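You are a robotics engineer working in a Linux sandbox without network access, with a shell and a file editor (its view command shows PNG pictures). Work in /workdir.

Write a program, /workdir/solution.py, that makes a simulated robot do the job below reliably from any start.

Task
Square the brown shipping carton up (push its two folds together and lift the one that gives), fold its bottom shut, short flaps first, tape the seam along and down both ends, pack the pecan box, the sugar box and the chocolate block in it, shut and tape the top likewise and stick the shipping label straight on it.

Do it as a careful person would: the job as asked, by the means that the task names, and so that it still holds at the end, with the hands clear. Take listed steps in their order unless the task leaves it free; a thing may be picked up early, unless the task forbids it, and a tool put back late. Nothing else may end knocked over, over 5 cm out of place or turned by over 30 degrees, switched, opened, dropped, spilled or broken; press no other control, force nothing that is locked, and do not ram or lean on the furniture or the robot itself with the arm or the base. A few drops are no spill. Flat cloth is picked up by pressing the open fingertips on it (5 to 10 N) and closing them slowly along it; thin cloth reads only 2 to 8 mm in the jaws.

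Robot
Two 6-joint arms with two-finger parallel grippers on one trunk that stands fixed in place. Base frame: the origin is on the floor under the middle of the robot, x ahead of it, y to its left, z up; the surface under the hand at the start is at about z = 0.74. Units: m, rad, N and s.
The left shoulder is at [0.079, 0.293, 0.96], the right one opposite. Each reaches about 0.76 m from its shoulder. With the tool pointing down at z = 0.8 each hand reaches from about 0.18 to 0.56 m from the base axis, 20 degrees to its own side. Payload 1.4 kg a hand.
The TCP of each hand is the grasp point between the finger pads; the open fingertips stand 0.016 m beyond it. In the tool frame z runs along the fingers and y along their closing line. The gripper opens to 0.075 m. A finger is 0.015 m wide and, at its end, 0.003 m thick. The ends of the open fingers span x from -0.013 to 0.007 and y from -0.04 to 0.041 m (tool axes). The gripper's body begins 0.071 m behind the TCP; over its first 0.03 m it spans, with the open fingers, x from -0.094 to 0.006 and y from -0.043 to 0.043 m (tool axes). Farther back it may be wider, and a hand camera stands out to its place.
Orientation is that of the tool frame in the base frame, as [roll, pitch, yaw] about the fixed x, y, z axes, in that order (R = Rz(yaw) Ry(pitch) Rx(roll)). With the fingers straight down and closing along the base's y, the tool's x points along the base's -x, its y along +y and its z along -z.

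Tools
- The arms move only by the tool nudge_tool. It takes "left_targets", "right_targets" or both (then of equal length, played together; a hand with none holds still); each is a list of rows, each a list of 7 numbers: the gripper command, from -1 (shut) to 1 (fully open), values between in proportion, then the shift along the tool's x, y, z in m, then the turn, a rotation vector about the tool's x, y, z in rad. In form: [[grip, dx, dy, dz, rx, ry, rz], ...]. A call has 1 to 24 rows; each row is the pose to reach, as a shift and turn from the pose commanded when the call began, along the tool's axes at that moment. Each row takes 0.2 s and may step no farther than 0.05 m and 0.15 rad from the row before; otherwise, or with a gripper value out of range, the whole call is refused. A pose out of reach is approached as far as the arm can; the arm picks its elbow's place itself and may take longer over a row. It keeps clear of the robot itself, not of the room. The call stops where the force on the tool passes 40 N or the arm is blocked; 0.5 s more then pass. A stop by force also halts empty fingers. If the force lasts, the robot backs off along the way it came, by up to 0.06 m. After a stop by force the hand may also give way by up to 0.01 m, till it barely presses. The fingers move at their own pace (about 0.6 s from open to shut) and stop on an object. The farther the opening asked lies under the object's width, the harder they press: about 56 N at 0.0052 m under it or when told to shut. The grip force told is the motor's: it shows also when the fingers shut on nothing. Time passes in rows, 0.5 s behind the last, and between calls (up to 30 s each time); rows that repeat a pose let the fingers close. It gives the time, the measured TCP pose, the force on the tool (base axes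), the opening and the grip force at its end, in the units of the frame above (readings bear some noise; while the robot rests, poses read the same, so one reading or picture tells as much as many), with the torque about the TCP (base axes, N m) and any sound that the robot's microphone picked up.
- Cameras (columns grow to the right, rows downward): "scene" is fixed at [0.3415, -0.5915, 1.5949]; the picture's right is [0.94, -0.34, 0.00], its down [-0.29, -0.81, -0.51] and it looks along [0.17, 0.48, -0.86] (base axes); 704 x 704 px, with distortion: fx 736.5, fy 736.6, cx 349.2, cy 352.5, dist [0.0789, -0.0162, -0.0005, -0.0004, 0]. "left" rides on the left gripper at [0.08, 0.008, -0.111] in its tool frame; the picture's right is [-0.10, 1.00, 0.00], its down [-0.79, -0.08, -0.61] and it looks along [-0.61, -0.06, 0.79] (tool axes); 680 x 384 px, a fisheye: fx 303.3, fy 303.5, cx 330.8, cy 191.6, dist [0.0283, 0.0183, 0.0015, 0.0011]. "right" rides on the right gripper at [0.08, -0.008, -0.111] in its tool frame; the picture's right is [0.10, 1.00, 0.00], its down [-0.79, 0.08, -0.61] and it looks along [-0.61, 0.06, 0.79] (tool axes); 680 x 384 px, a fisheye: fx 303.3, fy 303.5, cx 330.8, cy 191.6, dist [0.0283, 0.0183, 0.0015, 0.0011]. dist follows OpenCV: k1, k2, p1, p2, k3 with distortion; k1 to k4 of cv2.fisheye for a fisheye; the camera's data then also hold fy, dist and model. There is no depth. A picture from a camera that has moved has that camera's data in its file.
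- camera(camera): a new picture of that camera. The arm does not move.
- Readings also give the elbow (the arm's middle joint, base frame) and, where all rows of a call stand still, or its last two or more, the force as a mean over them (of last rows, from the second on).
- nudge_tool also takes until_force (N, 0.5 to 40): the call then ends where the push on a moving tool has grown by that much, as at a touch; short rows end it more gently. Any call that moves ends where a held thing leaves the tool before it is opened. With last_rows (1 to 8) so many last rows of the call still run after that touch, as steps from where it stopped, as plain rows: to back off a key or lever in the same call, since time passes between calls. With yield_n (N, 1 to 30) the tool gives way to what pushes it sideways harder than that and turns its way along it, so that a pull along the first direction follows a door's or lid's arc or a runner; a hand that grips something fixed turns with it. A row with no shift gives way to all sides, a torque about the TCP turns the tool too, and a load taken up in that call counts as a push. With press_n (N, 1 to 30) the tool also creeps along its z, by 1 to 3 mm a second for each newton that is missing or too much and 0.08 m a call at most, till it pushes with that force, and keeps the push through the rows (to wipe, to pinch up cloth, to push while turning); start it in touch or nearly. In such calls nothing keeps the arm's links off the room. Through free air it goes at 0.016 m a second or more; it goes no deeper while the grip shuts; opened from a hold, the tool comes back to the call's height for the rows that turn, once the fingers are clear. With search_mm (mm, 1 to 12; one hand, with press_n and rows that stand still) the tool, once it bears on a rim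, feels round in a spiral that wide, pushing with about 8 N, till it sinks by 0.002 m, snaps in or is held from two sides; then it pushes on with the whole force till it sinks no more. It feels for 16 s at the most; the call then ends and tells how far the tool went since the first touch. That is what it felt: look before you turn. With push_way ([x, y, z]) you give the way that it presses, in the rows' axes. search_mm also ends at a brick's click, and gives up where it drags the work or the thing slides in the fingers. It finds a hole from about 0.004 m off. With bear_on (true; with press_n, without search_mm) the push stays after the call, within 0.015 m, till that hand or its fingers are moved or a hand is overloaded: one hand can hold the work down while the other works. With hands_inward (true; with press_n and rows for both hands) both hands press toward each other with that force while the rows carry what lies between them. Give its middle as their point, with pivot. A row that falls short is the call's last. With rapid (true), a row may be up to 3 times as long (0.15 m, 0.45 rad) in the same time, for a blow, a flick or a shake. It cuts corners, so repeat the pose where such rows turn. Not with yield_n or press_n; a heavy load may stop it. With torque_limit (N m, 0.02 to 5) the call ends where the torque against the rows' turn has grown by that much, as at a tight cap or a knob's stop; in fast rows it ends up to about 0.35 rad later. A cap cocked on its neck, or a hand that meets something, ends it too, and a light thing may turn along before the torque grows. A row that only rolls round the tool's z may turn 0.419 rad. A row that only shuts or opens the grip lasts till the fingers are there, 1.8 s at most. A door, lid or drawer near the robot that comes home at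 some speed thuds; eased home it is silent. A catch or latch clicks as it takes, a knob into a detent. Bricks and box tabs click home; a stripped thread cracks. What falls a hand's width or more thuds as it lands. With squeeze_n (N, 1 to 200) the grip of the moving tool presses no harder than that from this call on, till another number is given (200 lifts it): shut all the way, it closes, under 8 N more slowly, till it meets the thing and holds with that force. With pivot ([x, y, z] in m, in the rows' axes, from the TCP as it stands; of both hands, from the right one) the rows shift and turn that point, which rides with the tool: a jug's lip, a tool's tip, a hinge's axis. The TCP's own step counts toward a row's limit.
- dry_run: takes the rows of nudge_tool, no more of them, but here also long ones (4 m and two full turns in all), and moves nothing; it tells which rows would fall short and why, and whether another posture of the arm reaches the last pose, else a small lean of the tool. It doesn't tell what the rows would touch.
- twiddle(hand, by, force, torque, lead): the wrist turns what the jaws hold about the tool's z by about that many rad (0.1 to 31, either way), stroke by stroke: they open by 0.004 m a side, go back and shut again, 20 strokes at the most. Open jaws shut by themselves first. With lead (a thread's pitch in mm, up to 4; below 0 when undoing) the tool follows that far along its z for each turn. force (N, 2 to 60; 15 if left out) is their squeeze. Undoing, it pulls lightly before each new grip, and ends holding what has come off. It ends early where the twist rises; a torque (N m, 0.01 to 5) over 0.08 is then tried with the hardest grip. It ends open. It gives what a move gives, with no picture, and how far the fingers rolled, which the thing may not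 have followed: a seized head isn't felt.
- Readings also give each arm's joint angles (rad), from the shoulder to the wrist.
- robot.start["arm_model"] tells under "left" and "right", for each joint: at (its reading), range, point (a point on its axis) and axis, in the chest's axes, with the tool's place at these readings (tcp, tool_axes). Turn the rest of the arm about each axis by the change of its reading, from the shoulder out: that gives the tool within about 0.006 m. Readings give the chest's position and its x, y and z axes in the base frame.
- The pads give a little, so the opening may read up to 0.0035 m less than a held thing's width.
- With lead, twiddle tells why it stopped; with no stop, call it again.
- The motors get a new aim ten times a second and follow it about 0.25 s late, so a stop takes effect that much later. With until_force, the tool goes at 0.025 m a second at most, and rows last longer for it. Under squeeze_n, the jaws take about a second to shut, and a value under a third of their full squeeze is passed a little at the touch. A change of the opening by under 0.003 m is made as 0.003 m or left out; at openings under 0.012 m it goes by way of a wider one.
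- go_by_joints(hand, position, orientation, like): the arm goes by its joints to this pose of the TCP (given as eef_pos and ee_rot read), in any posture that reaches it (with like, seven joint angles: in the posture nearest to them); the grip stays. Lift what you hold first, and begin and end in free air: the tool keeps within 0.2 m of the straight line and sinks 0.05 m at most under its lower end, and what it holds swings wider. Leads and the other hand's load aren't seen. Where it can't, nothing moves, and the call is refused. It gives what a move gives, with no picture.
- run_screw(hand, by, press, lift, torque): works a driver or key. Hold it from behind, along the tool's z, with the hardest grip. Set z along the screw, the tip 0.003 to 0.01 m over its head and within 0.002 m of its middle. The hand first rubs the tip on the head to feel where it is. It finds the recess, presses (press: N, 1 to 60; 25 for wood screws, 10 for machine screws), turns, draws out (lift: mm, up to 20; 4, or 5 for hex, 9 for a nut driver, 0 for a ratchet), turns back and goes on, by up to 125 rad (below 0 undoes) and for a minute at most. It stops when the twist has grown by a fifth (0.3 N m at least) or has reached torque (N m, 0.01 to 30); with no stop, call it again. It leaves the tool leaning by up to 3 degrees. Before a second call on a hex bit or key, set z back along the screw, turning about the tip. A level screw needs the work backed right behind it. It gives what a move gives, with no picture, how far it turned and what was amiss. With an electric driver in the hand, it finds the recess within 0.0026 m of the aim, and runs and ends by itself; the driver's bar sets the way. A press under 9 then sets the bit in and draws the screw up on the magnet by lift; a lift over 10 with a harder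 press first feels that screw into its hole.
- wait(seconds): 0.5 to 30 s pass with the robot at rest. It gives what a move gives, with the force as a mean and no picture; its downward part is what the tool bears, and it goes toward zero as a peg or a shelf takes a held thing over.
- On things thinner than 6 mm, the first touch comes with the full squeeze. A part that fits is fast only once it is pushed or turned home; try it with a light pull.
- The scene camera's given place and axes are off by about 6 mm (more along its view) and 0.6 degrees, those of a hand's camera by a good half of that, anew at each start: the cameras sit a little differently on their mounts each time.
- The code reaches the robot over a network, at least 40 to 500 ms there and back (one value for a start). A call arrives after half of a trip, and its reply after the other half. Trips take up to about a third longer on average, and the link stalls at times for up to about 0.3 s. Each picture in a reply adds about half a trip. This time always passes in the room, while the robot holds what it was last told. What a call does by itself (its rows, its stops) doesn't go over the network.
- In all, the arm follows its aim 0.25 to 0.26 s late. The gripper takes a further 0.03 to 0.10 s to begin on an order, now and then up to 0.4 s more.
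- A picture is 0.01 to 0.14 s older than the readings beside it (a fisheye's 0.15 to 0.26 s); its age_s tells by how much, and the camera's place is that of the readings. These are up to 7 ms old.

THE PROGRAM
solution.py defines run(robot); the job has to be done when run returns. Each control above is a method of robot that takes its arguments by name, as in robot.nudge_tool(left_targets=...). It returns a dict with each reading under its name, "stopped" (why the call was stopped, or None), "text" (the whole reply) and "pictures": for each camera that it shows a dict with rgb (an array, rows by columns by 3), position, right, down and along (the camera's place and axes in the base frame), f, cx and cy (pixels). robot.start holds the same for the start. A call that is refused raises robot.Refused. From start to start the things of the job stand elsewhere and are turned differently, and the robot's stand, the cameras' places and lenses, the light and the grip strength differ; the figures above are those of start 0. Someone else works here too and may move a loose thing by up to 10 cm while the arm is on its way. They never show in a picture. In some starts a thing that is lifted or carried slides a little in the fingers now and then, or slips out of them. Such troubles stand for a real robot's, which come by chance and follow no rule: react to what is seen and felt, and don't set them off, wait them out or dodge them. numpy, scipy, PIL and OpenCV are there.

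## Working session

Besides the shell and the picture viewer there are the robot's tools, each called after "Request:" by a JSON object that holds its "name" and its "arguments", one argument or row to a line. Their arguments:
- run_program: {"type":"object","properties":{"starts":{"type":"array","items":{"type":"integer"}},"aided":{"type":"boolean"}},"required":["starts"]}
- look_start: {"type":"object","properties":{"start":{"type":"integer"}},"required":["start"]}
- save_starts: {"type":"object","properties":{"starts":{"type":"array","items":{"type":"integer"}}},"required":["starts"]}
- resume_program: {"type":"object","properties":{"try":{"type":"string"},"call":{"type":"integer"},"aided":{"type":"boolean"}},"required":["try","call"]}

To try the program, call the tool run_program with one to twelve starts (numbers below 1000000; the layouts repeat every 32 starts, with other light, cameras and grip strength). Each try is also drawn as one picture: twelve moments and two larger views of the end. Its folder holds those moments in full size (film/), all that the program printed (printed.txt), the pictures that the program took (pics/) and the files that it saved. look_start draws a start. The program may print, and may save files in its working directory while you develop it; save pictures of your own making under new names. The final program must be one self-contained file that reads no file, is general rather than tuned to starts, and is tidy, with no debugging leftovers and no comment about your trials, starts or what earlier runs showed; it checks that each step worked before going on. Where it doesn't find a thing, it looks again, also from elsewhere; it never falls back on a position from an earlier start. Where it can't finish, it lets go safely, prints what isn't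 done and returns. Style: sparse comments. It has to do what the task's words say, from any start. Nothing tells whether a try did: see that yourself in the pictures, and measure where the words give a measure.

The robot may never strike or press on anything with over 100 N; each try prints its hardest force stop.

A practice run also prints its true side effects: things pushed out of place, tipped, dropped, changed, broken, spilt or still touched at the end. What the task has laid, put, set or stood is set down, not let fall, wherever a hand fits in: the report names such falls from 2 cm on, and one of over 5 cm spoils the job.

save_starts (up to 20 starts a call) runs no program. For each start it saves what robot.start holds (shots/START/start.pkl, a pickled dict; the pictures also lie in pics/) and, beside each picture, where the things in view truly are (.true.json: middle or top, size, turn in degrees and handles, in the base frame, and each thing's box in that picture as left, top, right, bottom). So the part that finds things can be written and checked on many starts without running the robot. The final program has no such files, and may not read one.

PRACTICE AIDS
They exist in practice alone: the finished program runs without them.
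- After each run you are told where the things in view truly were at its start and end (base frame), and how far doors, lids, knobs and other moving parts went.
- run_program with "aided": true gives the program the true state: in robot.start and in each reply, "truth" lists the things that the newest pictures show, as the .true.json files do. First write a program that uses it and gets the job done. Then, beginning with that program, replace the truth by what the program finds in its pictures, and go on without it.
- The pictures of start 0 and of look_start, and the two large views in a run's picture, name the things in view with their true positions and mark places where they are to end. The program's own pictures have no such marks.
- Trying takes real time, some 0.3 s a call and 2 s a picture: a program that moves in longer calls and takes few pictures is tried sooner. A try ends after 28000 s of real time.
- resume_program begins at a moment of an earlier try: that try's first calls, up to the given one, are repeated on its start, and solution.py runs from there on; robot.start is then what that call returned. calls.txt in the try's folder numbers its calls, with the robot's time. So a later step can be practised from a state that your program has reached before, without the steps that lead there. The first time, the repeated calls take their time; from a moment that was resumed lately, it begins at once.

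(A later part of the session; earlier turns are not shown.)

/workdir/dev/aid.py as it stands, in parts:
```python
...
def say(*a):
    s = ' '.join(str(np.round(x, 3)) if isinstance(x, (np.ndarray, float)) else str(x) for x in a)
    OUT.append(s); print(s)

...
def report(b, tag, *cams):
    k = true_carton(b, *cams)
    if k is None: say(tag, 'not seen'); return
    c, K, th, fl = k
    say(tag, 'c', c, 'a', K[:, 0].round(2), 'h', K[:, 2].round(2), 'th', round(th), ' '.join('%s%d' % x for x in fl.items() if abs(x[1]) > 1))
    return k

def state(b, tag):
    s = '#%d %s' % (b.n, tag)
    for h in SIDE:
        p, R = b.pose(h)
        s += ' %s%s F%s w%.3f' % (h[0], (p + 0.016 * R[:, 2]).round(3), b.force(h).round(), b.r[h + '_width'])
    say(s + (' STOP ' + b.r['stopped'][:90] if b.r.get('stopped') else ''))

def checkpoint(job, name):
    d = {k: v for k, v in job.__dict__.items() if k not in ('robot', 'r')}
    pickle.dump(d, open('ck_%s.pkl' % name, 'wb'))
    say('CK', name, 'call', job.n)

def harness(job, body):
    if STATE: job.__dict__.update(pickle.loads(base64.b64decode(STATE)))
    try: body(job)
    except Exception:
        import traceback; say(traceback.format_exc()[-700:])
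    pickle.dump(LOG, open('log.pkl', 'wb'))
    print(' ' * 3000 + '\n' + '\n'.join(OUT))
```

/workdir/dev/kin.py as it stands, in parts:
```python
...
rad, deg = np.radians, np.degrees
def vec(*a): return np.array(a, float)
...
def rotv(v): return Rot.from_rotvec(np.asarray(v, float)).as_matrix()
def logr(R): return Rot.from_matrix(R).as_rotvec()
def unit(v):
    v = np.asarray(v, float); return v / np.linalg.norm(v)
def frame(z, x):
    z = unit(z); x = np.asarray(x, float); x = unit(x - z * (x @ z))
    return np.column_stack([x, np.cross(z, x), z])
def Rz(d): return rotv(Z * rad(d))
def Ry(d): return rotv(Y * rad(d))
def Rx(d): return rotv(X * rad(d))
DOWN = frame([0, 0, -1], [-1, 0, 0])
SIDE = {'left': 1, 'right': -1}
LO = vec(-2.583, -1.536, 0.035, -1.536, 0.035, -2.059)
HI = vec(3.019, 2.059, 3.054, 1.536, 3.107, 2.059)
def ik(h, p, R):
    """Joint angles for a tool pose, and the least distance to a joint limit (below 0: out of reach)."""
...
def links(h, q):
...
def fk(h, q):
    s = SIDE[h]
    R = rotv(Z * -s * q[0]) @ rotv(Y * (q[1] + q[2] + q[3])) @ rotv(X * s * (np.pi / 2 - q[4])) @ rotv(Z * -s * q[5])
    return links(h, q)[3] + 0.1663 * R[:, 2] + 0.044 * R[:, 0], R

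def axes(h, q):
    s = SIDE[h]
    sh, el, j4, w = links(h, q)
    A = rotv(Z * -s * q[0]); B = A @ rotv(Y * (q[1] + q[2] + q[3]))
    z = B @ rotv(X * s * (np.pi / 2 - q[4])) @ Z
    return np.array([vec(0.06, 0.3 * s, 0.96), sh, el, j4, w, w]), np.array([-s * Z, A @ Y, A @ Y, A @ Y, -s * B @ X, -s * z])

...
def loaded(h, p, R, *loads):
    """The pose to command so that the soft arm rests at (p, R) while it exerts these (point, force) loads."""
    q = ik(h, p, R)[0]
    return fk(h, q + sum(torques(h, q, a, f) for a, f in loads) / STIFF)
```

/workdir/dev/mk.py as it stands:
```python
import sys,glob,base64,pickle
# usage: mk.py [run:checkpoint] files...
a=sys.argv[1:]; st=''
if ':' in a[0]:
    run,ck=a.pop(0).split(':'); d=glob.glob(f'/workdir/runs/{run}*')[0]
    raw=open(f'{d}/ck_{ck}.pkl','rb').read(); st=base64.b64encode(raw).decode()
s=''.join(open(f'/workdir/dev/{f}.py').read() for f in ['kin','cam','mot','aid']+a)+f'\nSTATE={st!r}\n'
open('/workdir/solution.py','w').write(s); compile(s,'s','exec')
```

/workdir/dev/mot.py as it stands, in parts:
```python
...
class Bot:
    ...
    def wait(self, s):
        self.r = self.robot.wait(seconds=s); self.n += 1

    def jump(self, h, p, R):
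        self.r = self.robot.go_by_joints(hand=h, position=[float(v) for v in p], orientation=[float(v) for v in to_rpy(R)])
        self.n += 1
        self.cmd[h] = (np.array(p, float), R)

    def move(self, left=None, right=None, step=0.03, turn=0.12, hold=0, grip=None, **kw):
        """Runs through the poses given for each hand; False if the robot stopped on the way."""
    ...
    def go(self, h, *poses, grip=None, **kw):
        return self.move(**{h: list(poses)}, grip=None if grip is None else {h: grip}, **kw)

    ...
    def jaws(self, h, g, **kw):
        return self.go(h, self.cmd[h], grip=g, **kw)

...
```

View /tmp/a.png

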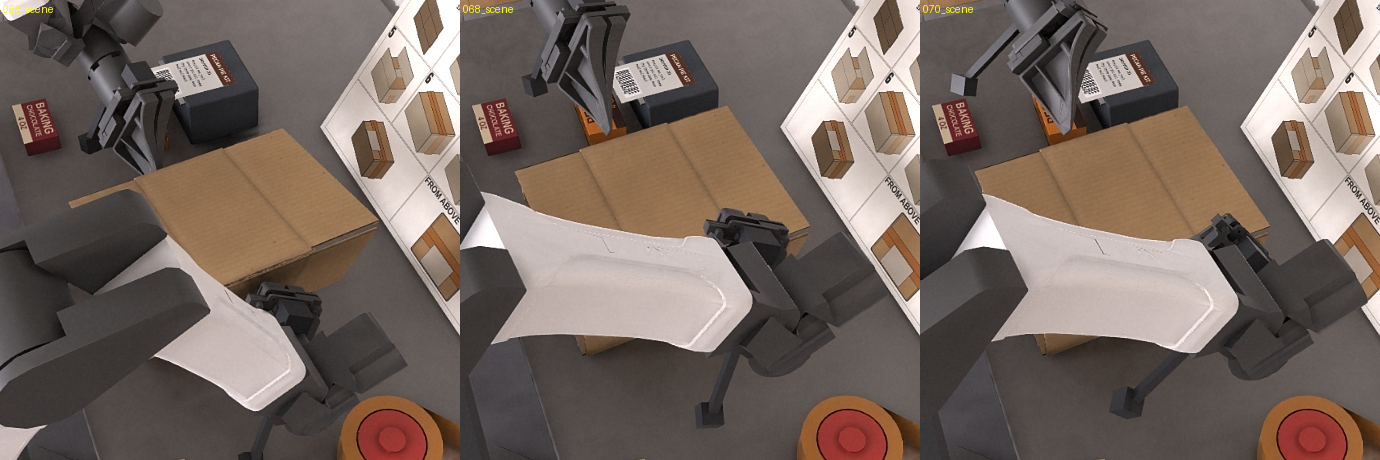

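```bash
cd /workdir; cat > /tmp/s4.py <<'E'
exec(open('/workdir/dev/kin.py').read())
import itertools
def grip(K,c,psi,flex,sg,along):
    a,w,h=K.T
    hinge=c+0.082*w-0.0555*h+along*a
    hf=np.cos(rad(flex))*h-np.sin(rad(flex))*w
    z=np.cos(rad(psi))*hf+np.sin(rad(psi))*a
    y=sg*unit(np.cross(hf,a)); 
    return hinge-0.058*hf, np.column_stack([np.cross(y,z),y,z])
K0=np.column_stack([Y,Z,X])
for h in ('right',):
  for cx in (0.40,0.45,0.5):
    print('cx',cx)
    for sg in (1,-1):
      for psi in (0,15,30,45):
        s='  sg%2d psi%2d start(flex 10,20,30):'%(sg,psi)
        for flex in (10,20,30):
            s+=' %5.2f'%ik(h,*grip(K0,vec(cx,0,0.8235),psi,flex,sg,0))[1]
        for yaw in (0,-30,-60,-90):
            s+=' | yaw%d'%yaw
            for flex in (0,-15):
                s+=' %5.2f'%ik(h,*grip(Rz(yaw)@Ry(90)@K0,vec(cx,0,0.876),psi,flex,sg,0))[1]
        print(s)
E
python3 /tmp/s4.py
```

```text
cx 0.4
  sg 1 psi 0 start(flex 10,20,30): -0.12 -0.38 -0.47 | yaw0 -0.84 -0.11 | yaw-30 -0.55 -0.66 | yaw-60 -1.06 -0.91 | yaw-90 -0.45 -0.31
  sg 1 psi15 start(flex 10,20,30):  0.21  0.00 -0.13 | yaw0 -0.04 -0.02 | yaw-30 -0.52 -0.56 | yaw-60 -1.06 -0.98 | yaw-90 -0.39 -0.30
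  sg 1 psi30 start(flex 10,20,30): -0.07  0.17  0.05 | yaw0  0.03  0.03 | yaw-30 -0.52 -0.50 | yaw-60 -1.06 -1.07 | yaw-90 -0.37 -0.32
  sg 1 psi45 start(flex 10,20,30): -0.20  0.14  0.14 | yaw0  0.02  0.03 | yaw-30 -0.56 -0.48 | yaw-60 -1.06 -1.01 | yaw-90 -0.40 -0.42
  sg-1 psi 0 start(flex 10,20,30):  0.22  0.37  0.54 | yaw0 -1.98 -0.58 | yaw-30 -1.53 -0.80 | yaw-60 -0.73 -0.79 | yaw-90 -0.11 -0.54
  sg-1 psi15 start(flex 10,20,30):  0.45  0.56  0.71 | yaw0 -1.17  0.28 | yaw-30 -0.36  0.30 | yaw-60  0.21  0.19 | yaw-90  0.28 -0.02
  sg-1 psi30 start(flex 10,20,30):  0.21  0.40  0.51 | yaw0 -0.35  0.61 | yaw-30  0.50  0.75 | yaw-60  0.68  0.68 | yaw-90  0.61  0.37
  sg-1 psi45 start(flex 10,20,30): -0.02  0.24  0.33 | yaw0  0.44  0.89 | yaw-30  0.95  1.15 | yaw-60  1.11  1.12 | yaw-90  0.96  0.75
cx 0.45
  sg 1 psi 0 start(flex 10,20,30):  0.12 -0.13 -0.25 | yaw0 -1.81 -0.24 | yaw-30 -0.79 -0.59 | yaw-60 -1.04 -0.99 | yaw-90 -0.52 -0.39
  sg 1 psi15 start(flex 10,20,30):  0.19  0.11 -0.01 | yaw0 -1.00  0.03 | yaw-30 -0.47 -0.50 | yaw-60 -1.04 -1.06 | yaw-90 -0.48 -0.39
  sg 1 psi30 start(flex 10,20,30):  0.01  0.23  0.12 | yaw0 -0.25  0.07 | yaw-30 -0.47 -0.45 | yaw-60 -1.04 -1.02 | yaw-90 -0.47 -0.44
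  sg 1 psi45 start(flex 10,20,30): -0.06  0.28  0.18 | yaw0  0.06  0.08 | yaw-30 -0.53 -0.44 | yaw-60 -1.05 -0.94 | yaw-90 -0.51 -0.55
  sg-1 psi 0 start(flex 10,20,30):  0.33  0.45  0.61 | yaw0 -2.95 -1.38 | yaw-30 -2.53 -1.65 | yaw-60 -1.69 -1.67 | yaw-90 -0.67 -1.43
  sg-1 psi15 start(flex 10,20,30):  0.45  0.66  0.79 | yaw0 -2.14 -0.54 | yaw-30 -1.28 -0.38 | yaw-60 -0.35 -0.31 | yaw-90  0.16 -0.38
  sg-1 psi30 start(flex 10,20,30):  0.21  0.47  0.58 | yaw0 -1.31  0.36 | yaw-30  0.14  0.65 | yaw-60  0.60  0.62 | yaw-90  0.58  0.33
  sg-1 psi45 start(flex 10,20,30):  0.03  0.33  0.43 | yaw0 -0.49  0.72 | yaw-30  0.83  1.09 | yaw-60  1.08  1.11 | yaw-90  0.98  0.78
cx 0.5
  sg 1 psi 0 start(flex 10,20,30):  0.22  0.02 -0.10 | yaw0 -2.89 -1.15 | yaw-30 -1.80 -0.77 | yaw-60 -1.00 -1.05 | yaw-90 -0.58 -0.74
  sg 1 psi15 start(flex 10,20,30):  0.22  0.19  0.08 | yaw0 -2.07 -0.44 | yaw-30 -0.51 -0.45 | yaw-60 -0.99 -1.04 | yaw-90 -0.55 -0.47
  sg 1 psi30 start(flex 10,20,30):  0.11  0.27  0.17 | yaw0 -1.33  0.11 | yaw-30 -0.44 -0.41 | yaw-60 -0.99 -0.96 | yaw-90 -0.55 -0.53
  sg 1 psi45 start(flex 10,20,30):  0.07  0.30  0.22 | yaw0 -0.65  0.11 | yaw-30 -0.49 -0.41 | yaw-60 -1.00 -0.89 | yaw-90 -0.60 -0.66
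  sg-1 psi 0 start(flex 10,20,30):  0.44  0.54  0.68 | yaw0 -4.04 -2.29 | yaw-30 -3.63 -2.60 | yaw-60 -2.76 -2.65 | yaw-90 -1.66 -2.43
  sg-1 psi15 start(flex 10,20,30):  0.44  0.74  0.87 | yaw0 -3.22 -1.45 | yaw-30 -2.31 -1.26 | yaw-60 -1.30 -1.17 | yaw-90 -0.46 -1.23
  sg-1 psi30 start(flex 10,20,30):  0.25  0.57  0.68 | yaw0 -2.39 -0.68 | yaw-30 -0.98  0.18 | yaw-60  0.30  0.40 | yaw-90  0.50  0.17
  sg-1 psi45 start(flex 10,20,30):  0.11  0.45  0.55 | yaw0 -1.56  0.17 | yaw-30  0.40  0.82 | yaw-60  0.95  1.00 | yaw-90  0.96  0.77
```

```bash
cd /workdir; cat > dev/e10.py <<'E'
def tip_pose(h,p,R,F=(0,0,0)):
    return loaded(h,p-0.016*R[:,2],R,(p,np.asarray(F,float)))
def flapgrip(K,c,psi,flex,along=0,back=0):
    a,w,h=K.T
    hinge=c+0.082*w-0.0555*h+along*a
    hf=np.cos(rad(flex))*h-np.sin(rad(flex))*w
    z=np.cos(rad(psi))*hf+np.sin(rad(psi))*a
    y=-unit(np.cross(hf,a))
    return hinge-0.058*hf-back*z, np.column_stack([np.cross(y,z),y,z])
def body(b):
    c,K,th,_=report(b,'start')
    p,R=flapgrip(K,c,35,15); p[2]=c[2]+0.082
    b.jaws('right',1)
    b.jump('right',p-0.07*R[:,2]+0.01*Z,R)
    b.go('right',(p,R),step=0.015); b.jaws('right',-1); state(b,'grip'); report(b,'grip')
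    ways=[]
    for phi in np.linspace(15,99,8):
        yaw=np.interp(phi,[50,99],[0,-30])
        z=0.76+0.083*abs(np.cos(rad(phi-9)))+0.1355*np.sin(rad(phi-9))
        ways.append(flapgrip(Rz(yaw)@rotv(K[:,0]*rad(phi-9))@K,vec(c[0],c[1],z),35,9))
    b.go('right',*ways[:4]); report(b,'mid')
    b.go('right',*ways[4:]); state(b,'hang'); report(b,'hang')
    K1=Rz(-30)@rotv(K[:,0]*np.pi/2)@K; c1=vec(c[0],c[1],0.874)
    b.go('right',flapgrip(K1,c1,35,0),step=0.01); report(b,'down')
    K1=Rz(30)@K1
    b.go('right',flapgrip(K1,c1,35,-15),step=0.01); report(b,'yawed')
    b.jaws('right',1); p,R=b.cmd['right']; b.go('right',(p-0.07*R[:,2],R))
    c,K,th,_=report(b,'free')
    checkpoint(b,'stood')
    a=K[:,0]; yaw=deg(np.arctan2(a[1],a[0]))-90
    def P(h,phi,off=0,F=0,r=0.055):
        s=SIDE[h]; f=rad(phi)
        d=np.cos(f)*Z-s*np.sin(f)*a; n=s*np.cos(f)*a+np.sin(f)*Z
        tip=c+s*0.11*a+0.052*Z+r*d+(0.0035+off)*n+Rz(yaw)@vec(-0.02,0,0)
        R=Rz(yaw)@Ry(-15)@Rx(-s*np.interp(phi,[0,90],[35,5]))@DOWN
        return loaded(h,tip+s*0.039*R[:,1]-0.016*R[:,2],R,(tip,-n*F))
    def both(*ways,**kw): return b.move(**{h:[P(h,*w) for w in ways] for h in SIDE},**kw)
    for h in SIDE:
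        p,R=P(h,0,0.04); b.jump(h,p+0.05*Z+0.03*SIDE[h]*Y,R)
    both((0,0.03),grip={'left':1,'right':1}); state(b,'near')
    both((0,),(20,0,2),(45,0,4),step=0.015); state(b,'45'); report(b,'45')
    both((70,0,4),(90,0,3),step=0.015); state(b,'90'); report(b,'90')
    both((90,0.05),step=0.015); report(b,'off')
    both((90,0,2),(110,0,2),(135,0,2),step=0.015); state(b,'135'); report(b,'135')
    both((110,),(90,0.0),(90,0.05),step=0.015); report(b,'off')
    b.wait(10); report(b,'off10')
    checkpoint(b,'short')
def run(robot): harness(Bot(robot),body)
E
python3 dev/mk.py 019:lying e10
```

```text
(no output)
```

Request:
{"name": "resume_program", "arguments": {
  "try": "019_start27",
  "call": 51,
  "aided": true
}}

```text
start 27: the program ran to its end; ended at 90 s after 18 calls; force stops 0; side effects: none; picture: runs/020_start27/film.png
truly, at the start (base frame, m): brown shipping carton middle [0.425, 0.1, 0.742], turned -90.0 degrees; pecan box middle [0.436, 0.316, 0.762], turned 87.0 degrees; brown shipping carton inside top [0.375, 0.1, 0.823], turned -90.0 degrees; sugar box middle [0.275, -0.273, 0.762], turned 75.0 degrees; chocolate block middle [0.29, 0.36, 0.753], turned -92.0 degrees; shipping label middle [0.518, 0.31, 0.815], turned -90.0 degrees; brown shipping carton back bottom flap middle [0.329, -0.06, 0.751], turned to 0.0 degrees (shut 90.0, open 0.0); brown shipping carton right bottom flap middle [0.333, -0.09, 0.745], turned to -0.0 degrees (shut 90.0, open 0.0); brown shipping carton left bottom flap middle [0.333, 0.13, 0.748], turned to 0.0 degrees (shut 90.0, open 0.0); brown shipping carton back wall middle [0.425, -0.06, 0.751], turned to 178.0 degrees (shut 90.0, open 0.0); brown shipping carton front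 bottom flap middle [0.329, 0.1, 0.742], turned to 0.0 degrees (shut 90.0, open 0.0); brown shipping carton left wall middle [0.425, 0.13, 0.748], turned to 2.0 degrees (shut 90.0, open 0.0); label feeder middle [0.544, 0.31, 0.777], turned -90.0 degrees; brown shipping carton right wall middle [0.425, -0.09, 0.745], turned to 2.0 degrees (shut 90.0, open 0.0); brown shipping carton left top flap middle [0.517, 0.13, 0.748], turned to 0.0 degrees (shut 90.0, open 0.0); brown shipping carton back top flap middle [0.521, -0.06, 0.751], turned to 0.0 degrees (shut 90.0, open 0.0)
truly, at the end (base frame, m): brown shipping carton middle [0.418, 0.085, 0.742], turned -108.0 degrees; pecan box middle [0.436, 0.316, 0.762], turned 87.0 degrees; brown shipping carton inside top [0.37, 0.1, 0.823], turned -108.0 degrees; sugar box middle [0.275, -0.273, 0.762], turned 75.0 degrees; chocolate block middle [0.29, 0.36, 0.753], turned -92.0 degrees; shipping label middle [0.518, 0.31, 0.815], turned -90.0 degrees; brown shipping carton left bottom flap middle [0.365, 0.221, 0.824], turned to 0.0 degrees (shut 90.0, open 0.0); brown shipping carton left wall middle [0.453, 0.193, 0.824], turned to 91.3 degrees (shut 90.0, open 0.0); brown shipping carton back bottom flap middle [0.327, 0.118, 0.905], turned to 0.2 degrees (shut 90.0, open 0.0); brown shipping carton back top flap middle [0.51, 0.059, 0.905], turned to 0.0 degrees (shut 90.0, open 0.0); brown shipping carton back wall middle [0.419, 0.088, 0.905], turned to 88.7 degrees (shut 90.0, open 0.0); brown shipping carton left top flap middle [0.541, 0.165, 0.824], turned to 0.0 degrees (shut 90.0, open 0.0); brown shipping carton right top flap middle [0.472, -0.048, 0.824], turned to -0.0 degrees (shut 90.0, open 0.0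); label feeder middle [0.544, 0.31, 0.777], turned -90.0 degrees; brown shipping carton right wall middle [0.384, -0.02, 0.824], turned to 91.3 degrees (shut 90.0, open 0.0); brown shipping carton front bottom flap middle [0.326, 0.114, 0.742], turned to 0.2 degrees (shut 90.0, open 0.0)
truly, parts that move: brown shipping carton back bottom flap turns from 90 (shut) to 0 (open) degrees: 0 at the start, 0 to 0.2 on the way, 0.2 at the end; brown shipping carton right bottom flap turns from 90 (shut) to 0 (open) degrees: -0 at the start, -0 to -0 on the way, 0 at the end; brown shipping carton left bottom flap turns from 90 (shut) to 0 (open) degrees: 0 at the start, 0 to 0 on the way, 0 at the end; brown shipping carton back wall turns from 90 (shut) to 0 (open) degrees: 178 at the start, 86.4 to 178 on the way, 88.7 at the end; brown shipping carton front bottom flap turns from 90 (shut) to 0 (open) degrees: 0 at the start, 0 to 0.2 on the way, 0.2 at the end; brown shipping carton left wall turns from 90 (shut) to 0 (open) degrees: 2 at the start, 2 to 93.6 on the way, 91.3 at the end; brown shipping carton right wall turns from 90 (shut) to 0 (open) degrees: 2 at the start, 2 to 93.6 on the way, 91.3 at the end; brown shipping carton left top flap turns from 90 (shut) to 0 (open) degrees: 0 at the start, 0 to 0 on the way, 0 at the end
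                                                                                                                                                                                                                                                                                                                                                                                                                                                                                                                                                                                                                                                                                                                                                                                                                                                                                                                                                                                                                                                                                             
start c [ 0.429 -0.009  0.824] a [-0.04  1.    0.  ] h [ 1.    0.04 -0.  ] th 91 
#56 grip l[0.406 0.269 0.914] F[ 0. -0.  0.] w0.000 r[ 0.33  -0.003  0.904] F[-0. -0.  0.] w0.000
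grip c [0.419 0.089 0.823] a [0.31 0.95 0.  ] h [ 0.95 -0.31 -0.  ] th 94 
mid c [0.418 0.086 0.824] a [0.31 0.95 0.  ] h [ 0.95 -0.31 -0.  ] th 91 
#60 hang l[0.406 0.269 0.914] F[ 0.  0. -0.] w0.000 r[ 0.513 -0.042  0.994] F[-1.  0.  0.] w0.000
hang c [0.418 0.086 0.824] a [0.31 0.95 0.  ] h [ 0.95 -0.31 -0.  ] th 91 
down c [0.418 0.086 0.824] a [0.31 0.95 0.  ] h [ 0.95 -0.31 -0.  ] th 91 
yawed c [0.418 0.086 0.824] a [0.31 0.95 0.  ] h [ 0.95 -0.31 -0.  ] th 91 
free c [0.418 0.086 0.824] a [0.31 0.95 0.  ] h [ 0.95 -0.31 -0.  ] th 91 
CK stood call 68
dy(job)
         ~~~~^^^^^
  File "solution.py", line 327, in body
    p,R=P(h,0,0.04); b.jump(h,p+0.05*Z+0.03*SIDE[h]*Y,R)
                     ~~~~~~^^^^^^^^^^^^^^^^^^^^^^^^^^^^^
  File "solution.py", line 176, in jump
    self.r = self.robot.go_by_joints(hand=h, position=[float(v) for v in p], orientation=[float(v) for v in to_rpy(R)])
             ~~~~~~~~~~~~~~~~~~~~~~~^^^^^^^^^^^^^^^^^^^^^^^^^^^^^^^^^^^^^^^^^^^^^^^^^^^^^^^^^^^^^^^^^^^^^^^^^^^^^^^^^^^
           ~~~~~~~~~~~~^^
Refused: it found no way there; nothing moved
```

```bash
cd /workdir; cat > dev/plan.py <<'E'

TABLE = 0.74

def box(centre, size, R=np.eye(3)):
    return np.asarray(centre, float), np.asarray(R, float), np.asarray(size, float) / 2

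def distance(b, P):
    d = np.abs((P - b[0]) @ b[1]) - b[2]
    return np.linalg.norm(np.maximum(d, 0), axis=-1) + np.minimum(d.max(-1), 0)

def balls(a, b, n, r, r2=None):
    return np.column_stack([np.linspace(a, b, n), np.linspace(r, r if r2 is None else r2, n)])

def hand_balls(width):
    """The gripper as balls (x, y, z, radius) in the tool frame."""
    parts = [balls([-0.044, 0, -0.11], [-0.044, 0, -0.15], 3, 0.03), balls([0, 0, -0.118], [0.08, 0, -0.115], 6, 0.01, 0.019)]
    for s in (-1, 1):
        y = s * width / 2
        parts += [balls([x0, y + s * 0.002, 0.012], [x1, y + s * 0.012, -0.052], 7, 0.005, 0.013)
                  for x0, x1 in ((0.002, -0.005), (-0.004, -0.044), (-0.008, -0.083))]
    parts += [balls([-0.081, y, -0.086], [-0.007, y, -0.086], 5, 0.017) for y in (-0.029, 0, 0.029)]
    return np.vstack(parts)

def arm_balls(h, q, hand):
    p, R = fk(h, q)
    sh, el, j4, w = links(h, q)
    top = unit(np.cross(axes(h, q)[1][1], w - j4))
    rest = [balls(sh, el, 5, 0.05), balls(el, j4, 8, 0.05, 0.04), balls(j4, w, 2, 0.04), balls(w - 0.03 * top, w - 0.065 * top, 2, 0.037)]
    return np.vstack([np.column_stack([p + hand[:, :3] @ R.T, hand[:, 3]]), *rest])

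TRUNK = [box([0, 0, 0.5], [0.12, 0.12, 1.0]), box([0, 0, 0.96], [0.09, 0.4, 0.1])]

def clearance(B, boxes, other=None):
    gap = min((distance(b, B[:, :3]) - B[:, 3]).min() for b in boxes)
    if other is not None:
        gap = min(gap, (np.linalg.norm(B[:, None, :3] - other[None, :, :3], axis=-1) - B[:, None, 3] - other[None, :, 3]).min())
    return gap

def find_way(q0, q1, room, want=0.03):
    """Joint angles to pass from q0 to q1 so that room(q) stays over want, or over what the ends have."""
    weight = vec(0.45, 0.45, 0.35, 0.25, 0.2, 0.1)
    span = lambda a, b: np.linalg.norm((a - b) * weight)
    ends = [(q, room(q) - 0.003) for q in (q0, q1)]
    def ok(q):
        return room(q) > min(want, *(r + 0.15 * span(q, e) for e, r in ends))
    def free(a, b):
        n = int(span(a, b) / 0.015) + 1
        return all(ok(a + (b - a) * k / n) for k in sorted(range(1, n + 1), key=lambda k: -(k & -k)))
    if free(q0, q1): return [q1]
    rng = np.random.default_rng(0)
    trees = [[(q0, None)], [(q1, None)]]
    def trace(t, i): return [] if i is None else trace(t, t[i][1]) + [t[i][0]]
    for k in range(1500):
        a, b = trees[k % 2], trees[1 - k % 2]
        aim = np.clip(q0 + (q1 - q0) * rng.random() + rng.normal(size=6) * 0.45, LO + 0.15, HI - 0.15)
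        i = min(range(len(a)), key=lambda i: span(a[i][0], aim))
        q = a[i][0] + (aim - a[i][0]) * min(1, rng.choice([0.04, 0.15]) / span(a[i][0], aim))
        if q[2] < 0.45 or not free(a[i][0], q): continue
        a.append((q, i))
        j = min(range(len(b)), key=lambda j: span(b[j][0], q))
        if free(q, b[j][0]):
            way = trace(a, len(a) - 1) + trace(b, j)[::-1]
            way = way[::-1] if k % 2 else way
            short, i = [], 0
            while i < len(way) - 1:
                i = next(j for j in range(len(way) - 1, i, -1) if j == i + 1 or free(way[i], way[j]))
                short.append(way[i])
            return short

class Mover(Bot):
    def __init__(self, robot):
        super().__init__(robot)
        self.world = {'table': box([0.75, 0, TABLE - 0.05], [1.2, 2.0, 0.1])}
        self.held = {h: np.zeros((0, 4)) for h in SIDE}

    def shape(self, h, width=None):
        return np.vstack([hand_balls(self.r[h + '_width'] if width is None else width), self.held[h]])

    def room(self, h, skip=(), width=None, alone=False):
        """A function of the joint angles: how far this arm stays from everything else."""
        o = 'left' if h == 'right' else 'right'
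        other = None if alone else arm_balls(o, ik(o, *self.pose(o))[0], self.shape(o))
        hand = self.shape(h, width)
        boxes = [b for n, b in self.world.items() if not n.startswith(skip)]
        def gap(q):
            B = arm_balls(h, q, hand)
            return min(clearance(B, boxes, other), clearance(B[:len(hand)], TRUNK))
        return gap

    def travel(self, h, p, R, want=0.03, step=0.04, turn=0.14):
        q0, (q1, margin) = ik(h, *self.cmd[h])[0], ik(h, p, R)
        if margin < 0: raise RuntimeError('the %s hand cannot reach %s' % (h, p.round(2)))
        room = self.room(h)
        way = find_way(q0, q1, room, want) or find_way(q0, q1, room, want / 3)
        if way is None: raise RuntimeError('no free way for the %s hand' % h)
        poses, last = [], self.cmd[h]
        for a, b in zip([q0] + way, way):
            fine = [fk(h, q) for q in np.linspace(a, b, int(np.abs(b - a).max() / 0.01) + 2)]
            for pose, ahead in zip(fine, fine[1:] + [None]):
                if ahead is None or np.linalg.norm(ahead[0] - last[0]) > step or np.linalg.norm(logr(ahead[1] @ last[1].T)) > turn:
                    poses.append(pose); last = pose
        return self.go(h, *poses, step=0.049, turn=0.149)
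E
cat >> dev/aid.py <<'E'

def true_world(b, start):
    for n, t in start.items():
        if n in ('pecan box', 'sugar box', 'chocolate block', 'label feeder', 'red tape gun'):
            b.world[n] = box(t['centre'], t['size'], Rz(t['yaw']))

def carton_boxes(b, c, K, lo=0.1355, hi=0.1355):
    b.world['carton'] = box(c + K[:, 2] * (hi - lo) / 2, [0.227, 0.167, lo + hi], K)

def check(b, h, poses, tag='', skip=('carton',), width=None):
    room = b.room(h, skip, width)
    r = [(room(ik(h, *p)[0]), ik(h, *p)[1]) for p in poses]
    say('  chk', tag, h, 'room %.3f margin %.2f' % (min(x[0] for x in r), min(x[1] for x in r)))
E
sed -i "s/\['kin','cam','mot','aid'\]/['kin','cam','mot','plan','aid']/" dev/mk.py
python3 - <<'E'
s=open('/workdir/dev/e10.py').read()
s=s.replace("""    c,K,th,_=report(b,'start')
""","""    for n,c,sz,y in (('pecan',[0.436,0.316,0.762],[0.115,0.055,0.045],87),('sugar',[0.275,-0.273,0.762],[0.1,0.052,0.044],75),('choc',[0.29,0.36,0.753],[0.085,0.05,0.026],-92),('feeder',[0.53,0.31,0.777],[0.12,0.146,0.075],-90),('gun',[0.489,-0.316,0.769],[0.307,0.125,0.058],10),('leaflet',[0.78,0.02,0.87],[0.19,0.42,0.265],0)):
        b.world[n]=box(c,sz,Rz(y))
    c,K,th,_=report(b,'start'); carton_boxes(b,c,K)
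""")
s=s.replace("b.jump('right',p-0.07*R[:,2]+0.01*Z,R)","b.travel('right',p-0.07*R[:,2],R)")
s=s.replace("    checkpoint(b,'stood')","    carton_boxes(b,c,K); checkpoint(b,'stood')")
s=s.replace("p,R=P(h,0,0.04); b.jump(h,p+0.05*Z+0.03*SIDE[h]*Y,R)","b.travel(h,*P(h,0,0.04)); check(b,h,[P(h,f) for f in (0,45,90,135)])")
s=s.replace("harness(Bot(","harness(Mover(")
open('/workdir/dev/e10.py','w').write(s)
E
python3 dev/mk.py 019:lying e10
```

```text
(no output)
```

Request:
{"name": "resume_program", "arguments": {
  "try": "019_start27",
  "call": 51,
  "aided": true
}}

```text
start 27: the program ran to its end; ended at 124 s after 33 calls; force stops 0; side effects: none; picture: runs/021_start27/film.png
truly, at the start (base frame, m): brown shipping carton middle [0.425, 0.1, 0.742], turned -90.0 degrees; pecan box middle [0.436, 0.316, 0.762], turned 87.0 degrees; brown shipping carton inside top [0.375, 0.1, 0.823], turned -90.0 degrees; sugar box middle [0.275, -0.273, 0.762], turned 75.0 degrees; chocolate block middle [0.29, 0.36, 0.753], turned -92.0 degrees; shipping label middle [0.518, 0.31, 0.815], turned -90.0 degrees; brown shipping carton back bottom flap middle [0.329, -0.06, 0.751], turned to 0.0 degrees (shut 90.0, open 0.0); brown shipping carton right bottom flap middle [0.333, -0.09, 0.745], turned to -0.0 degrees (shut 90.0, open 0.0); brown shipping carton left bottom flap middle [0.333, 0.13, 0.748], turned to 0.0 degrees (shut 90.0, open 0.0); brown shipping carton back wall middle [0.425, -0.06, 0.751], turned to 178.0 degrees (shut 90.0, open 0.0); brown shipping carton front bottom flap middle [0.329, 0.1, 0.742], turned to 0.0 degrees (shut 90.0, open 0.0); brown shipping carton left wall middle [0.425, 0.13, 0.748], turned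 to 2.0 degrees (shut 90.0, open 0.0); label feeder middle [0.544, 0.31, 0.777], turned -90.0 degrees; brown shipping carton right wall middle [0.425, -0.09, 0.745], turned to 2.0 degrees (shut 90.0, open 0.0); brown shipping carton left top flap middle [0.517, 0.13, 0.748], turned to 0.0 degrees (shut 90.0, open 0.0); brown shipping carton back top flap middle [0.521, -0.06, 0.751], turned to 0.0 degrees (shut 90.0, open 0.0)
truly, at the end (base frame, m): brown shipping carton middle [0.361, -0.004, 0.876], turned -88.0 degrees; pecan box middle [0.436, 0.316, 0.762], turned 87.0 degrees; brown shipping carton inside top [0.443, -0.002, 0.926], turned -88.0 degrees; sugar box middle [0.275, -0.273, 0.762], turned 75.0 degrees; chocolate block middle [0.29, 0.36, 0.753], turned -92.0 degrees; shipping label middle [0.518, 0.31, 0.815], turned -90.0 degrees; brown shipping carton left bottom flap middle [0.441, 0.086, 0.96], turned to 38.5 degrees (shut 90.0, open 0.0); brown shipping carton right bottom flap middle [0.444, -0.074, 0.941], turned to 71.1 degrees (shut 90.0, open 0.0); brown shipping carton front bottom flap middle [0.36, -0.004, 0.973], turned to -1.4 degrees (shut 90.0, open 0.0); brown shipping carton right wall middle [0.446, -0.112, 0.876], turned to 90.8 degrees (shut 90.0, open 0.0); brown shipping carton left wall middle [0.44, 0.111, 0.876], turned to 90.8 degrees (shut 90.0, open 0.0); brown shipping carton back bottom flap middle [0.526, 0.003, 0.973], turned to -1.4 degrees (shut 90.0, open 0.0); brown shipping carton back wall middle [0.525, 0.003, 0.876], turned to 89.2 degrees (shut 90.0, open 0.0); brown shipping carton right top flap middle [0.446, -0.112, 0.784], turned to -0.0 degrees (shut 90.0, open 0.0); brown shipping carton left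 top flap middle [0.44, 0.111, 0.784], turned to -0.0 degrees (shut 90.0, open 0.0); brown shipping carton front top flap middle [0.361, -0.004, 0.78], turned to 0.7 degrees (shut 90.0, open 0.0)
truly, parts that move: brown shipping carton back bottom flap turns from 90 (shut) to 0 (open) degrees: 0 at the start, -10.6 to 8 on the way, -1.4 at the end; brown shipping carton right bottom flap turns from 90 (shut) to 0 (open) degrees: -0 at the start, -0 to 135.8 on the way, 71.1 at the end; brown shipping carton left bottom flap turns from 90 (shut) to 0 (open) degrees: 0 at the start, 0 to 85.3 on the way, 38.5 at the end; brown shipping carton back wall turns from 90 (shut) to 0 (open) degrees: 178 at the start, 86.5 to 178 on the way, 89.2 at the end; brown shipping carton front bottom flap turns from 90 (shut) to 0 (open) degrees: 0 at the start, -3.1 to 0.3 on the way, -1.4 at the end; brown shipping carton left wall turns from 90 (shut) to 0 (open) degrees: 2 at the start, 2 to 93.5 on the way, 90.8 at the end; brown shipping carton right wall turns from 90 (shut) to 0 (open) degrees: 2 at the start, 2 to 93.5 on the way, 90.8 at the end; brown shipping carton left top flap turns from 90 (shut) to 0 (open) degrees: 0 at the start, 0 to 0 on the way, -0 at the end
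                                                                                                                                                                                                                                                                                                                                                                                                                                                                                                                                                                                                                                                                                                                                    
start c [ 0.429 -0.009  0.824] a [-0.04  1.    0.  ] h [ 1.    0.04 -0.  ] th 91 
#57 grip l[0.406 0.269 0.914] F[0. 0. 0.] w0.000 r[0.334 0.005 0.927] F[-0. -0.  2.] w0.003
grip c [ 0.428 -0.005  0.824] a [-0.04  1.    0.  ] h [ 1.    0.04 -0.01] th 94 bb-11
mid c [ 0.401 -0.019  0.906] a [-0.04  1.   -0.07] h [ 0.62 -0.03 -0.78] th 88 bb-2
#61 hang l[0.406 0.269 0.914] F[ 1.  0. -0.] w0.000 r[ 0.514 -0.044  0.99 ] F[1. 1. 0.] w0.003
hang c [ 0.422 -0.017  0.908] a [ 0.44  0.89 -0.07] h [-0.16 -0.   -0.99] th 88 bb-3
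down c [ 0.44  -0.017  0.887] a [ 0.45  0.89 -0.04] h [ 0.01 -0.05 -1.  ] th 88 bb-3
yawed c [ 0.434 -0.001  0.882] a [-0.03  1.   -0.  ] h [ 0.07 -0.   -1.  ] th 83 bb8
free c [ 0.441 -0.001  0.876] a [-0.03  1.    0.  ] h [-0. -0. -1.] th 83 bb2
CK stood call 69
  chk  left room 0.043 margin 0.53
  chk  right room 0.140 margin 0.52
#72 near l[0.42  0.174 0.962] F[-1. -0. -1.] w0.075 r[ 0.432 -0.178  0.962] F[-0. -0.  0.] w0.075
#73 45 l[0.415 0.112 0.957] F[-2.  3.  3.] w0.075 r[ 0.432 -0.119  0.961] F[ 1. -5.  4.] w0.074
45 c [ 0.443 -0.005  0.876] a [-0.03  1.    0.  ] h [-0. -0. -1.] th 83 bb-2 fb-3 lb42 rb33
#75 90 l[0.418 0.098 0.929] F[-2.  2.  2.] w0.075 r[ 0.429 -0.097  0.934] F[-1. -1.  4.] w0.075
90 c [ 0.445 -0.002  0.876] a [-0.01  1.    0.  ] h [-0. -0. -1.] th 88 bb-2 fb-2 lb85 rb86
off c [ 0.443 -0.003  0.876] a [0. 1. 0.] h [-0. -0. -1.] th 88 bb-2 fb-2 lb42 rb45
#79 135 l[0.426 0.097 0.894] F[ 1. -3.  2.] w0.075 r[ 0.427 -0.104  0.893] F[-0.  1.  2.] w0.075
135 c [0.444 0.003 0.876] a [-0.01  1.    0.  ] h [-0. -0. -1.] th 91 bb-2 fb-2 lb44 rb136
off c [ 0.443 -0.001  0.876] a [-0.03  1.    0.  ] h [-0. -0. -1.] th 91 lb38 rb71
off10 c [ 0.443 -0.001  0.876] a [-0.03  1.    0.  ] h [-0. -0. -1.] th 91 lb38 rb71
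CK short call 84
```

```bash
cd /workdir; cat > dev/e11.py <<'E'
import itertools
def tip_pose(h,p,R,F=(0,0,0)):
    return loaded(h,p-0.016*R[:,2],R,(p,np.asarray(F,float)))
def flap_pinch(c,axis,top,side,along,psi,flex,sg):
    a=Rz(axis)@X; n=side*np.cross(Z,a)
    hinge=vec(c[0],c[1],top)+0.082*n+along*a
    down=-np.cos(rad(flex))*Z+np.sin(rad(flex))*n
    z=np.cos(rad(psi))*down+np.sin(rad(psi))*a
    y=sg*unit(np.cross(down,a))
    return hinge-0.058*down, np.column_stack([np.cross(y,z),y,z])
def swivel(b,c0,ax0,c1,ax1,top):
    best=(-9,)
    for h,side,along,psi,flex,sg in itertools.product(SIDE,(1,-1),(-0.05,0,0.05),(-40,-20,0,20,40),(0,12),(1,-1)):
        way=[flap_pinch(c0+(c1-c0)*t,ax0+(ax1-ax0)*t,top,side,along,psi,flex,sg) for t in np.linspace(0,1,5)]
        p,R=way[0]; q,Q=way[-1]
        m=min(0.4,*(ik(h,*w)[1] for w in way+[(p-0.06*R[:,2],R),(q-0.06*Q[:,2],Q)]))-flex*0.005-abs(along)-abs(psi)*0.001
        if m>best[0]: best=(m,h,way,(side,along,psi,flex,sg))
    m,h,way,o=best; say('swivel',m,h,o)
    p,R=way[0]
    b.jaws(h,1); b.travel(h,p-0.06*R[:,2],R); b.go(h,(p,R),step=0.015); b.jaws(h,-1)
    b.go(h,*way[1:],step=0.015,turn=0.1); b.jaws(h,1)
    p,R=way[-1]; b.go(h,(p-0.06*R[:,2],R))
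def body(b):
    for h in SIDE: b.travel(h,vec(0.33,0.3*SIDE[h],1.0),Ry(-20)@DOWN)
    c,K,th,_=report(b,'start'); carton_boxes(b,c,K)
    swivel(b,c,deg(np.arctan2(K[1,0],K[0,0])),vec(0.43,0,0),170,0.9315)
    c,K,th,_=report(b,'turned'); carton_boxes(b,c,K)
    checkpoint(b,'turned')
    u=K[:,0]; yaw=deg(np.arctan2(-u[1],-u[0])); w=Rz(yaw)@Y
    def P(h,phi,off=0,F=0,r=0.05):
        s=SIDE[h]; f=rad(phi)
        d=np.cos(f)*Z-s*np.sin(f)*w; n=s*np.cos(f)*w+np.sin(f)*Z
        tip=c+s*0.08*w+0.0555*Z+r*d+(0.005+off)*n
        R=Rz(yaw)@Ry(-15)@Rx(-s*np.interp(phi,[0,90],[45,30]))@DOWN
        return tip_pose(h,tip,R,-n*F)
    def both(*ways,**kw): return b.move(**{h:[P(h,*w) for w in ways] for h in SIDE},**kw)
    for h in SIDE: b.jaws(h,-1); b.travel(h,*P(h,0,0.04))
    both((0,),(10,0,2),(20,0,4),step=0.015); state(b,'20'); report(b,'20')
    both((45,0,7),step=0.015); state(b,'45'); report(b,'45')
    both((70,0,7),(90,0,7),step=0.015); state(b,'90'); report(b,'90')
    checkpoint(b,'long')
def run(robot): harness(Mover(robot),body)
E
python3 dev/mk.py 021:short e11
```

```text
(no output)
```

Request:
{"name": "resume_program", "arguments": {
  "try": "021_start27",
  "call": 84,
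  "aided": true
}}

```text
start 27: the program ran to its end; ended at 157 s after 21 calls; force stops 0; side effects: kit carton back is still touched; kit carton back bottom is still touched; kit carton front bottom is still touched; picture: runs/022_start27/film.png
truly, at the start (base frame, m): brown shipping carton middle [0.425, 0.1, 0.742], turned -90.0 degrees; pecan box middle [0.436, 0.316, 0.762], turned 87.0 degrees; brown shipping carton inside top [0.375, 0.1, 0.823], turned -90.0 degrees; sugar box middle [0.275, -0.273, 0.762], turned 75.0 degrees; chocolate block middle [0.29, 0.36, 0.753], turned -92.0 degrees; shipping label middle [0.518, 0.31, 0.815], turned -90.0 degrees; brown shipping carton back bottom flap middle [0.329, -0.06, 0.751], turned to 0.0 degrees (shut 90.0, open 0.0); brown shipping carton right bottom flap middle [0.333, -0.09, 0.745], turned to -0.0 degrees (shut 90.0, open 0.0); brown shipping carton left bottom flap middle [0.333, 0.13, 0.748], turned to 0.0 degrees (shut 90.0, open 0.0); brown shipping carton back wall middle [0.425, -0.06, 0.751], turned to 178.0 degrees (shut 90.0, open 0.0); brown shipping carton front bottom flap middle [0.329, 0.1, 0.742], turned to 0.0 degrees (shut 90.0, open 0.0); brown shipping carton left wall middle [0.425, 0.13, 0.748], turned to 2.0 degrees (shut 90.0, open 0.0); label feeder middle [0.544, 0.31, 0.777], turned -90.0 degrees; brown shipping carton right wall middle [0.425, -0.09, 0.745], turned to 2.0 degrees (shut 90.0, open 0.0); brown shipping carton left top flap middle [0.517, 0.13, 0.748], turned to 0.0 degrees (shut 90.0, open 0.0); brown shipping carton back top flap middle [0.521, -0.06, 0.751], turned to 0.0 degrees (shut 90.0, open 0.0)
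truly, at the end (base frame, m): brown shipping carton middle [0.399, -0.09, 0.876], turned -14.0 degrees; pecan box middle [0.436, 0.316, 0.762], turned 87.0 degrees; brown shipping carton inside top [0.419, -0.011, 0.926], turned -14.0 degrees; sugar box middle [0.275, -0.273, 0.762], turned 75.0 degrees; chocolate block middle [0.29, 0.36, 0.753], turned -92.0 degrees; shipping label middle [0.518, 0.31, 0.815], turned -90.0 degrees; brown shipping carton back bottom flap middle [0.436, 0.068, 0.973], turned to 2.3 degrees (shut 90.0, open 0.0); brown shipping carton front bottom flap middle [0.399, -0.087, 0.973], turned to 3.5 degrees (shut 90.0, open 0.0); brown shipping carton back wall middle [0.437, 0.069, 0.876], turned to 89.2 degrees (shut 90.0, open 0.0); brown shipping carton right bottom flap middle [0.489, -0.029, 0.942], turned to 70.8 degrees (shut 90.0, open 0.0); brown shipping carton left bottom flap middle [0.33, 0.012, 0.963], turned to 32.3 degrees (shut 90.0, open 0.0); brown shipping carton front top flap middle [0.399, -0.089, 0.78], turned to 0.7 degrees (shut 90.0, open 0.0); brown shipping carton left wall middle [0.309, 0.017, 0.876], turned to 90.8 degrees (shut 90.0, open 0.0); brown shipping carton right wall middle [0.526, -0.038, 0.876], turned to 90.8 degrees (shut 90.0, open 0.0); brown shipping carton back top flap middle [0.436, 0.068, 0.78], turned to 2.2 degrees (shut 90.0, open 0.0); brown shipping carton left top flap middle [0.309, 0.017, 0.784], turned to -0.0 degrees (shut 90.0, open 0.0)
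truly, parts that move: brown shipping carton back bottom flap turns from 90 (shut) to 0 (open) degrees: 0 at the start, -10.6 to 8 on the way, 2.3 at the end; brown shipping carton right bottom flap turns from 90 (shut) to 0 (open) degrees: -0 at the start, -0 to 135.8 on the way, 70.8 at the end; brown shipping carton left bottom flap turns from 90 (shut) to 0 (open) degrees: 0 at the start, 0 to 85.3 on the way, 32.3 at the end; brown shipping carton back wall turns from 90 (shut) to 0 (open) degrees: 178 at the start, 86.5 to 178 on the way, 89.2 at the end; brown shipping carton front bottom flap turns from 90 (shut) to 0 (open) degrees: 0 at the start, -3.1 to 3.5 on the way, 3.5 at the end; brown shipping carton left wall turns from 90 (shut) to 0 (open) degrees: 2 at the start, 2 to 93.5 on the way, 90.8 at the end; brown shipping carton right wall turns from 90 (shut) to 0 (open) degrees: 2 at the start, 2 to 93.5 on the way, 90.8 at the end; brown shipping carton left top flap turns from 90 (shut) to 0 (open) degrees: 0 at the start, 0 to 0 on the way, -0 at the end
                                                                                                                                                                                                                                                                                                                                                                                                                                                                                                                                                                                                                                                                                                                                                                                                                                                                                                                                                                                                                                                                                                                                                                                                                                                                                                                                                           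                                                                                                                                                                                                                                                                                                                                                                                      
start c [0.421 0.089 0.876] a [0.11 0.99 0.  ] h [-0. -0. -1.] th 87 lb32 rb71
swivel 0.196 left (-1, -0.05, -40, 12, 1)
turned c [ 0.415 -0.009  0.876] a [-0.97  0.24  0.  ] h [-0. -0. -1.] th 88 bb2 lb32 rb71
CK turned call 95
#100 20 l[0.436 0.068 0.975] F[5. 6. 3.] w0.000 r[ 0.396 -0.085  0.974] F[-3. -7.  0.] w0.000
20 c [ 0.415 -0.011  0.876] a [-0.97  0.23  0.  ] h [-0. -0. -1.] th 89 bb4 fb2 lb32 rb71
#102 45 l[0.438 0.068 0.961] F[ 3. 13.  7.] w0.000 r[ 0.396 -0.084  0.953] F[ -2. -11.   5.] w0.000
45 c [ 0.415 -0.011  0.876] a [-0.97  0.23  0.  ] h [-0. -0. -1.] th 89 bb4 bt2 fb2 lb32 rb71
#104 90 l[0.443 0.072 0.929] F[ 1. 15. 10.] w0.000 r[ 0.399 -0.084  0.919] F[ -3. -15.   8.] w0.000
90 c [ 0.418 -0.01   0.876] a [-0.97  0.25  0.  ] h [-0. -0. -1.] th 91 bb2 bt2 fb4 lb32 rb71
CK long call 105
```

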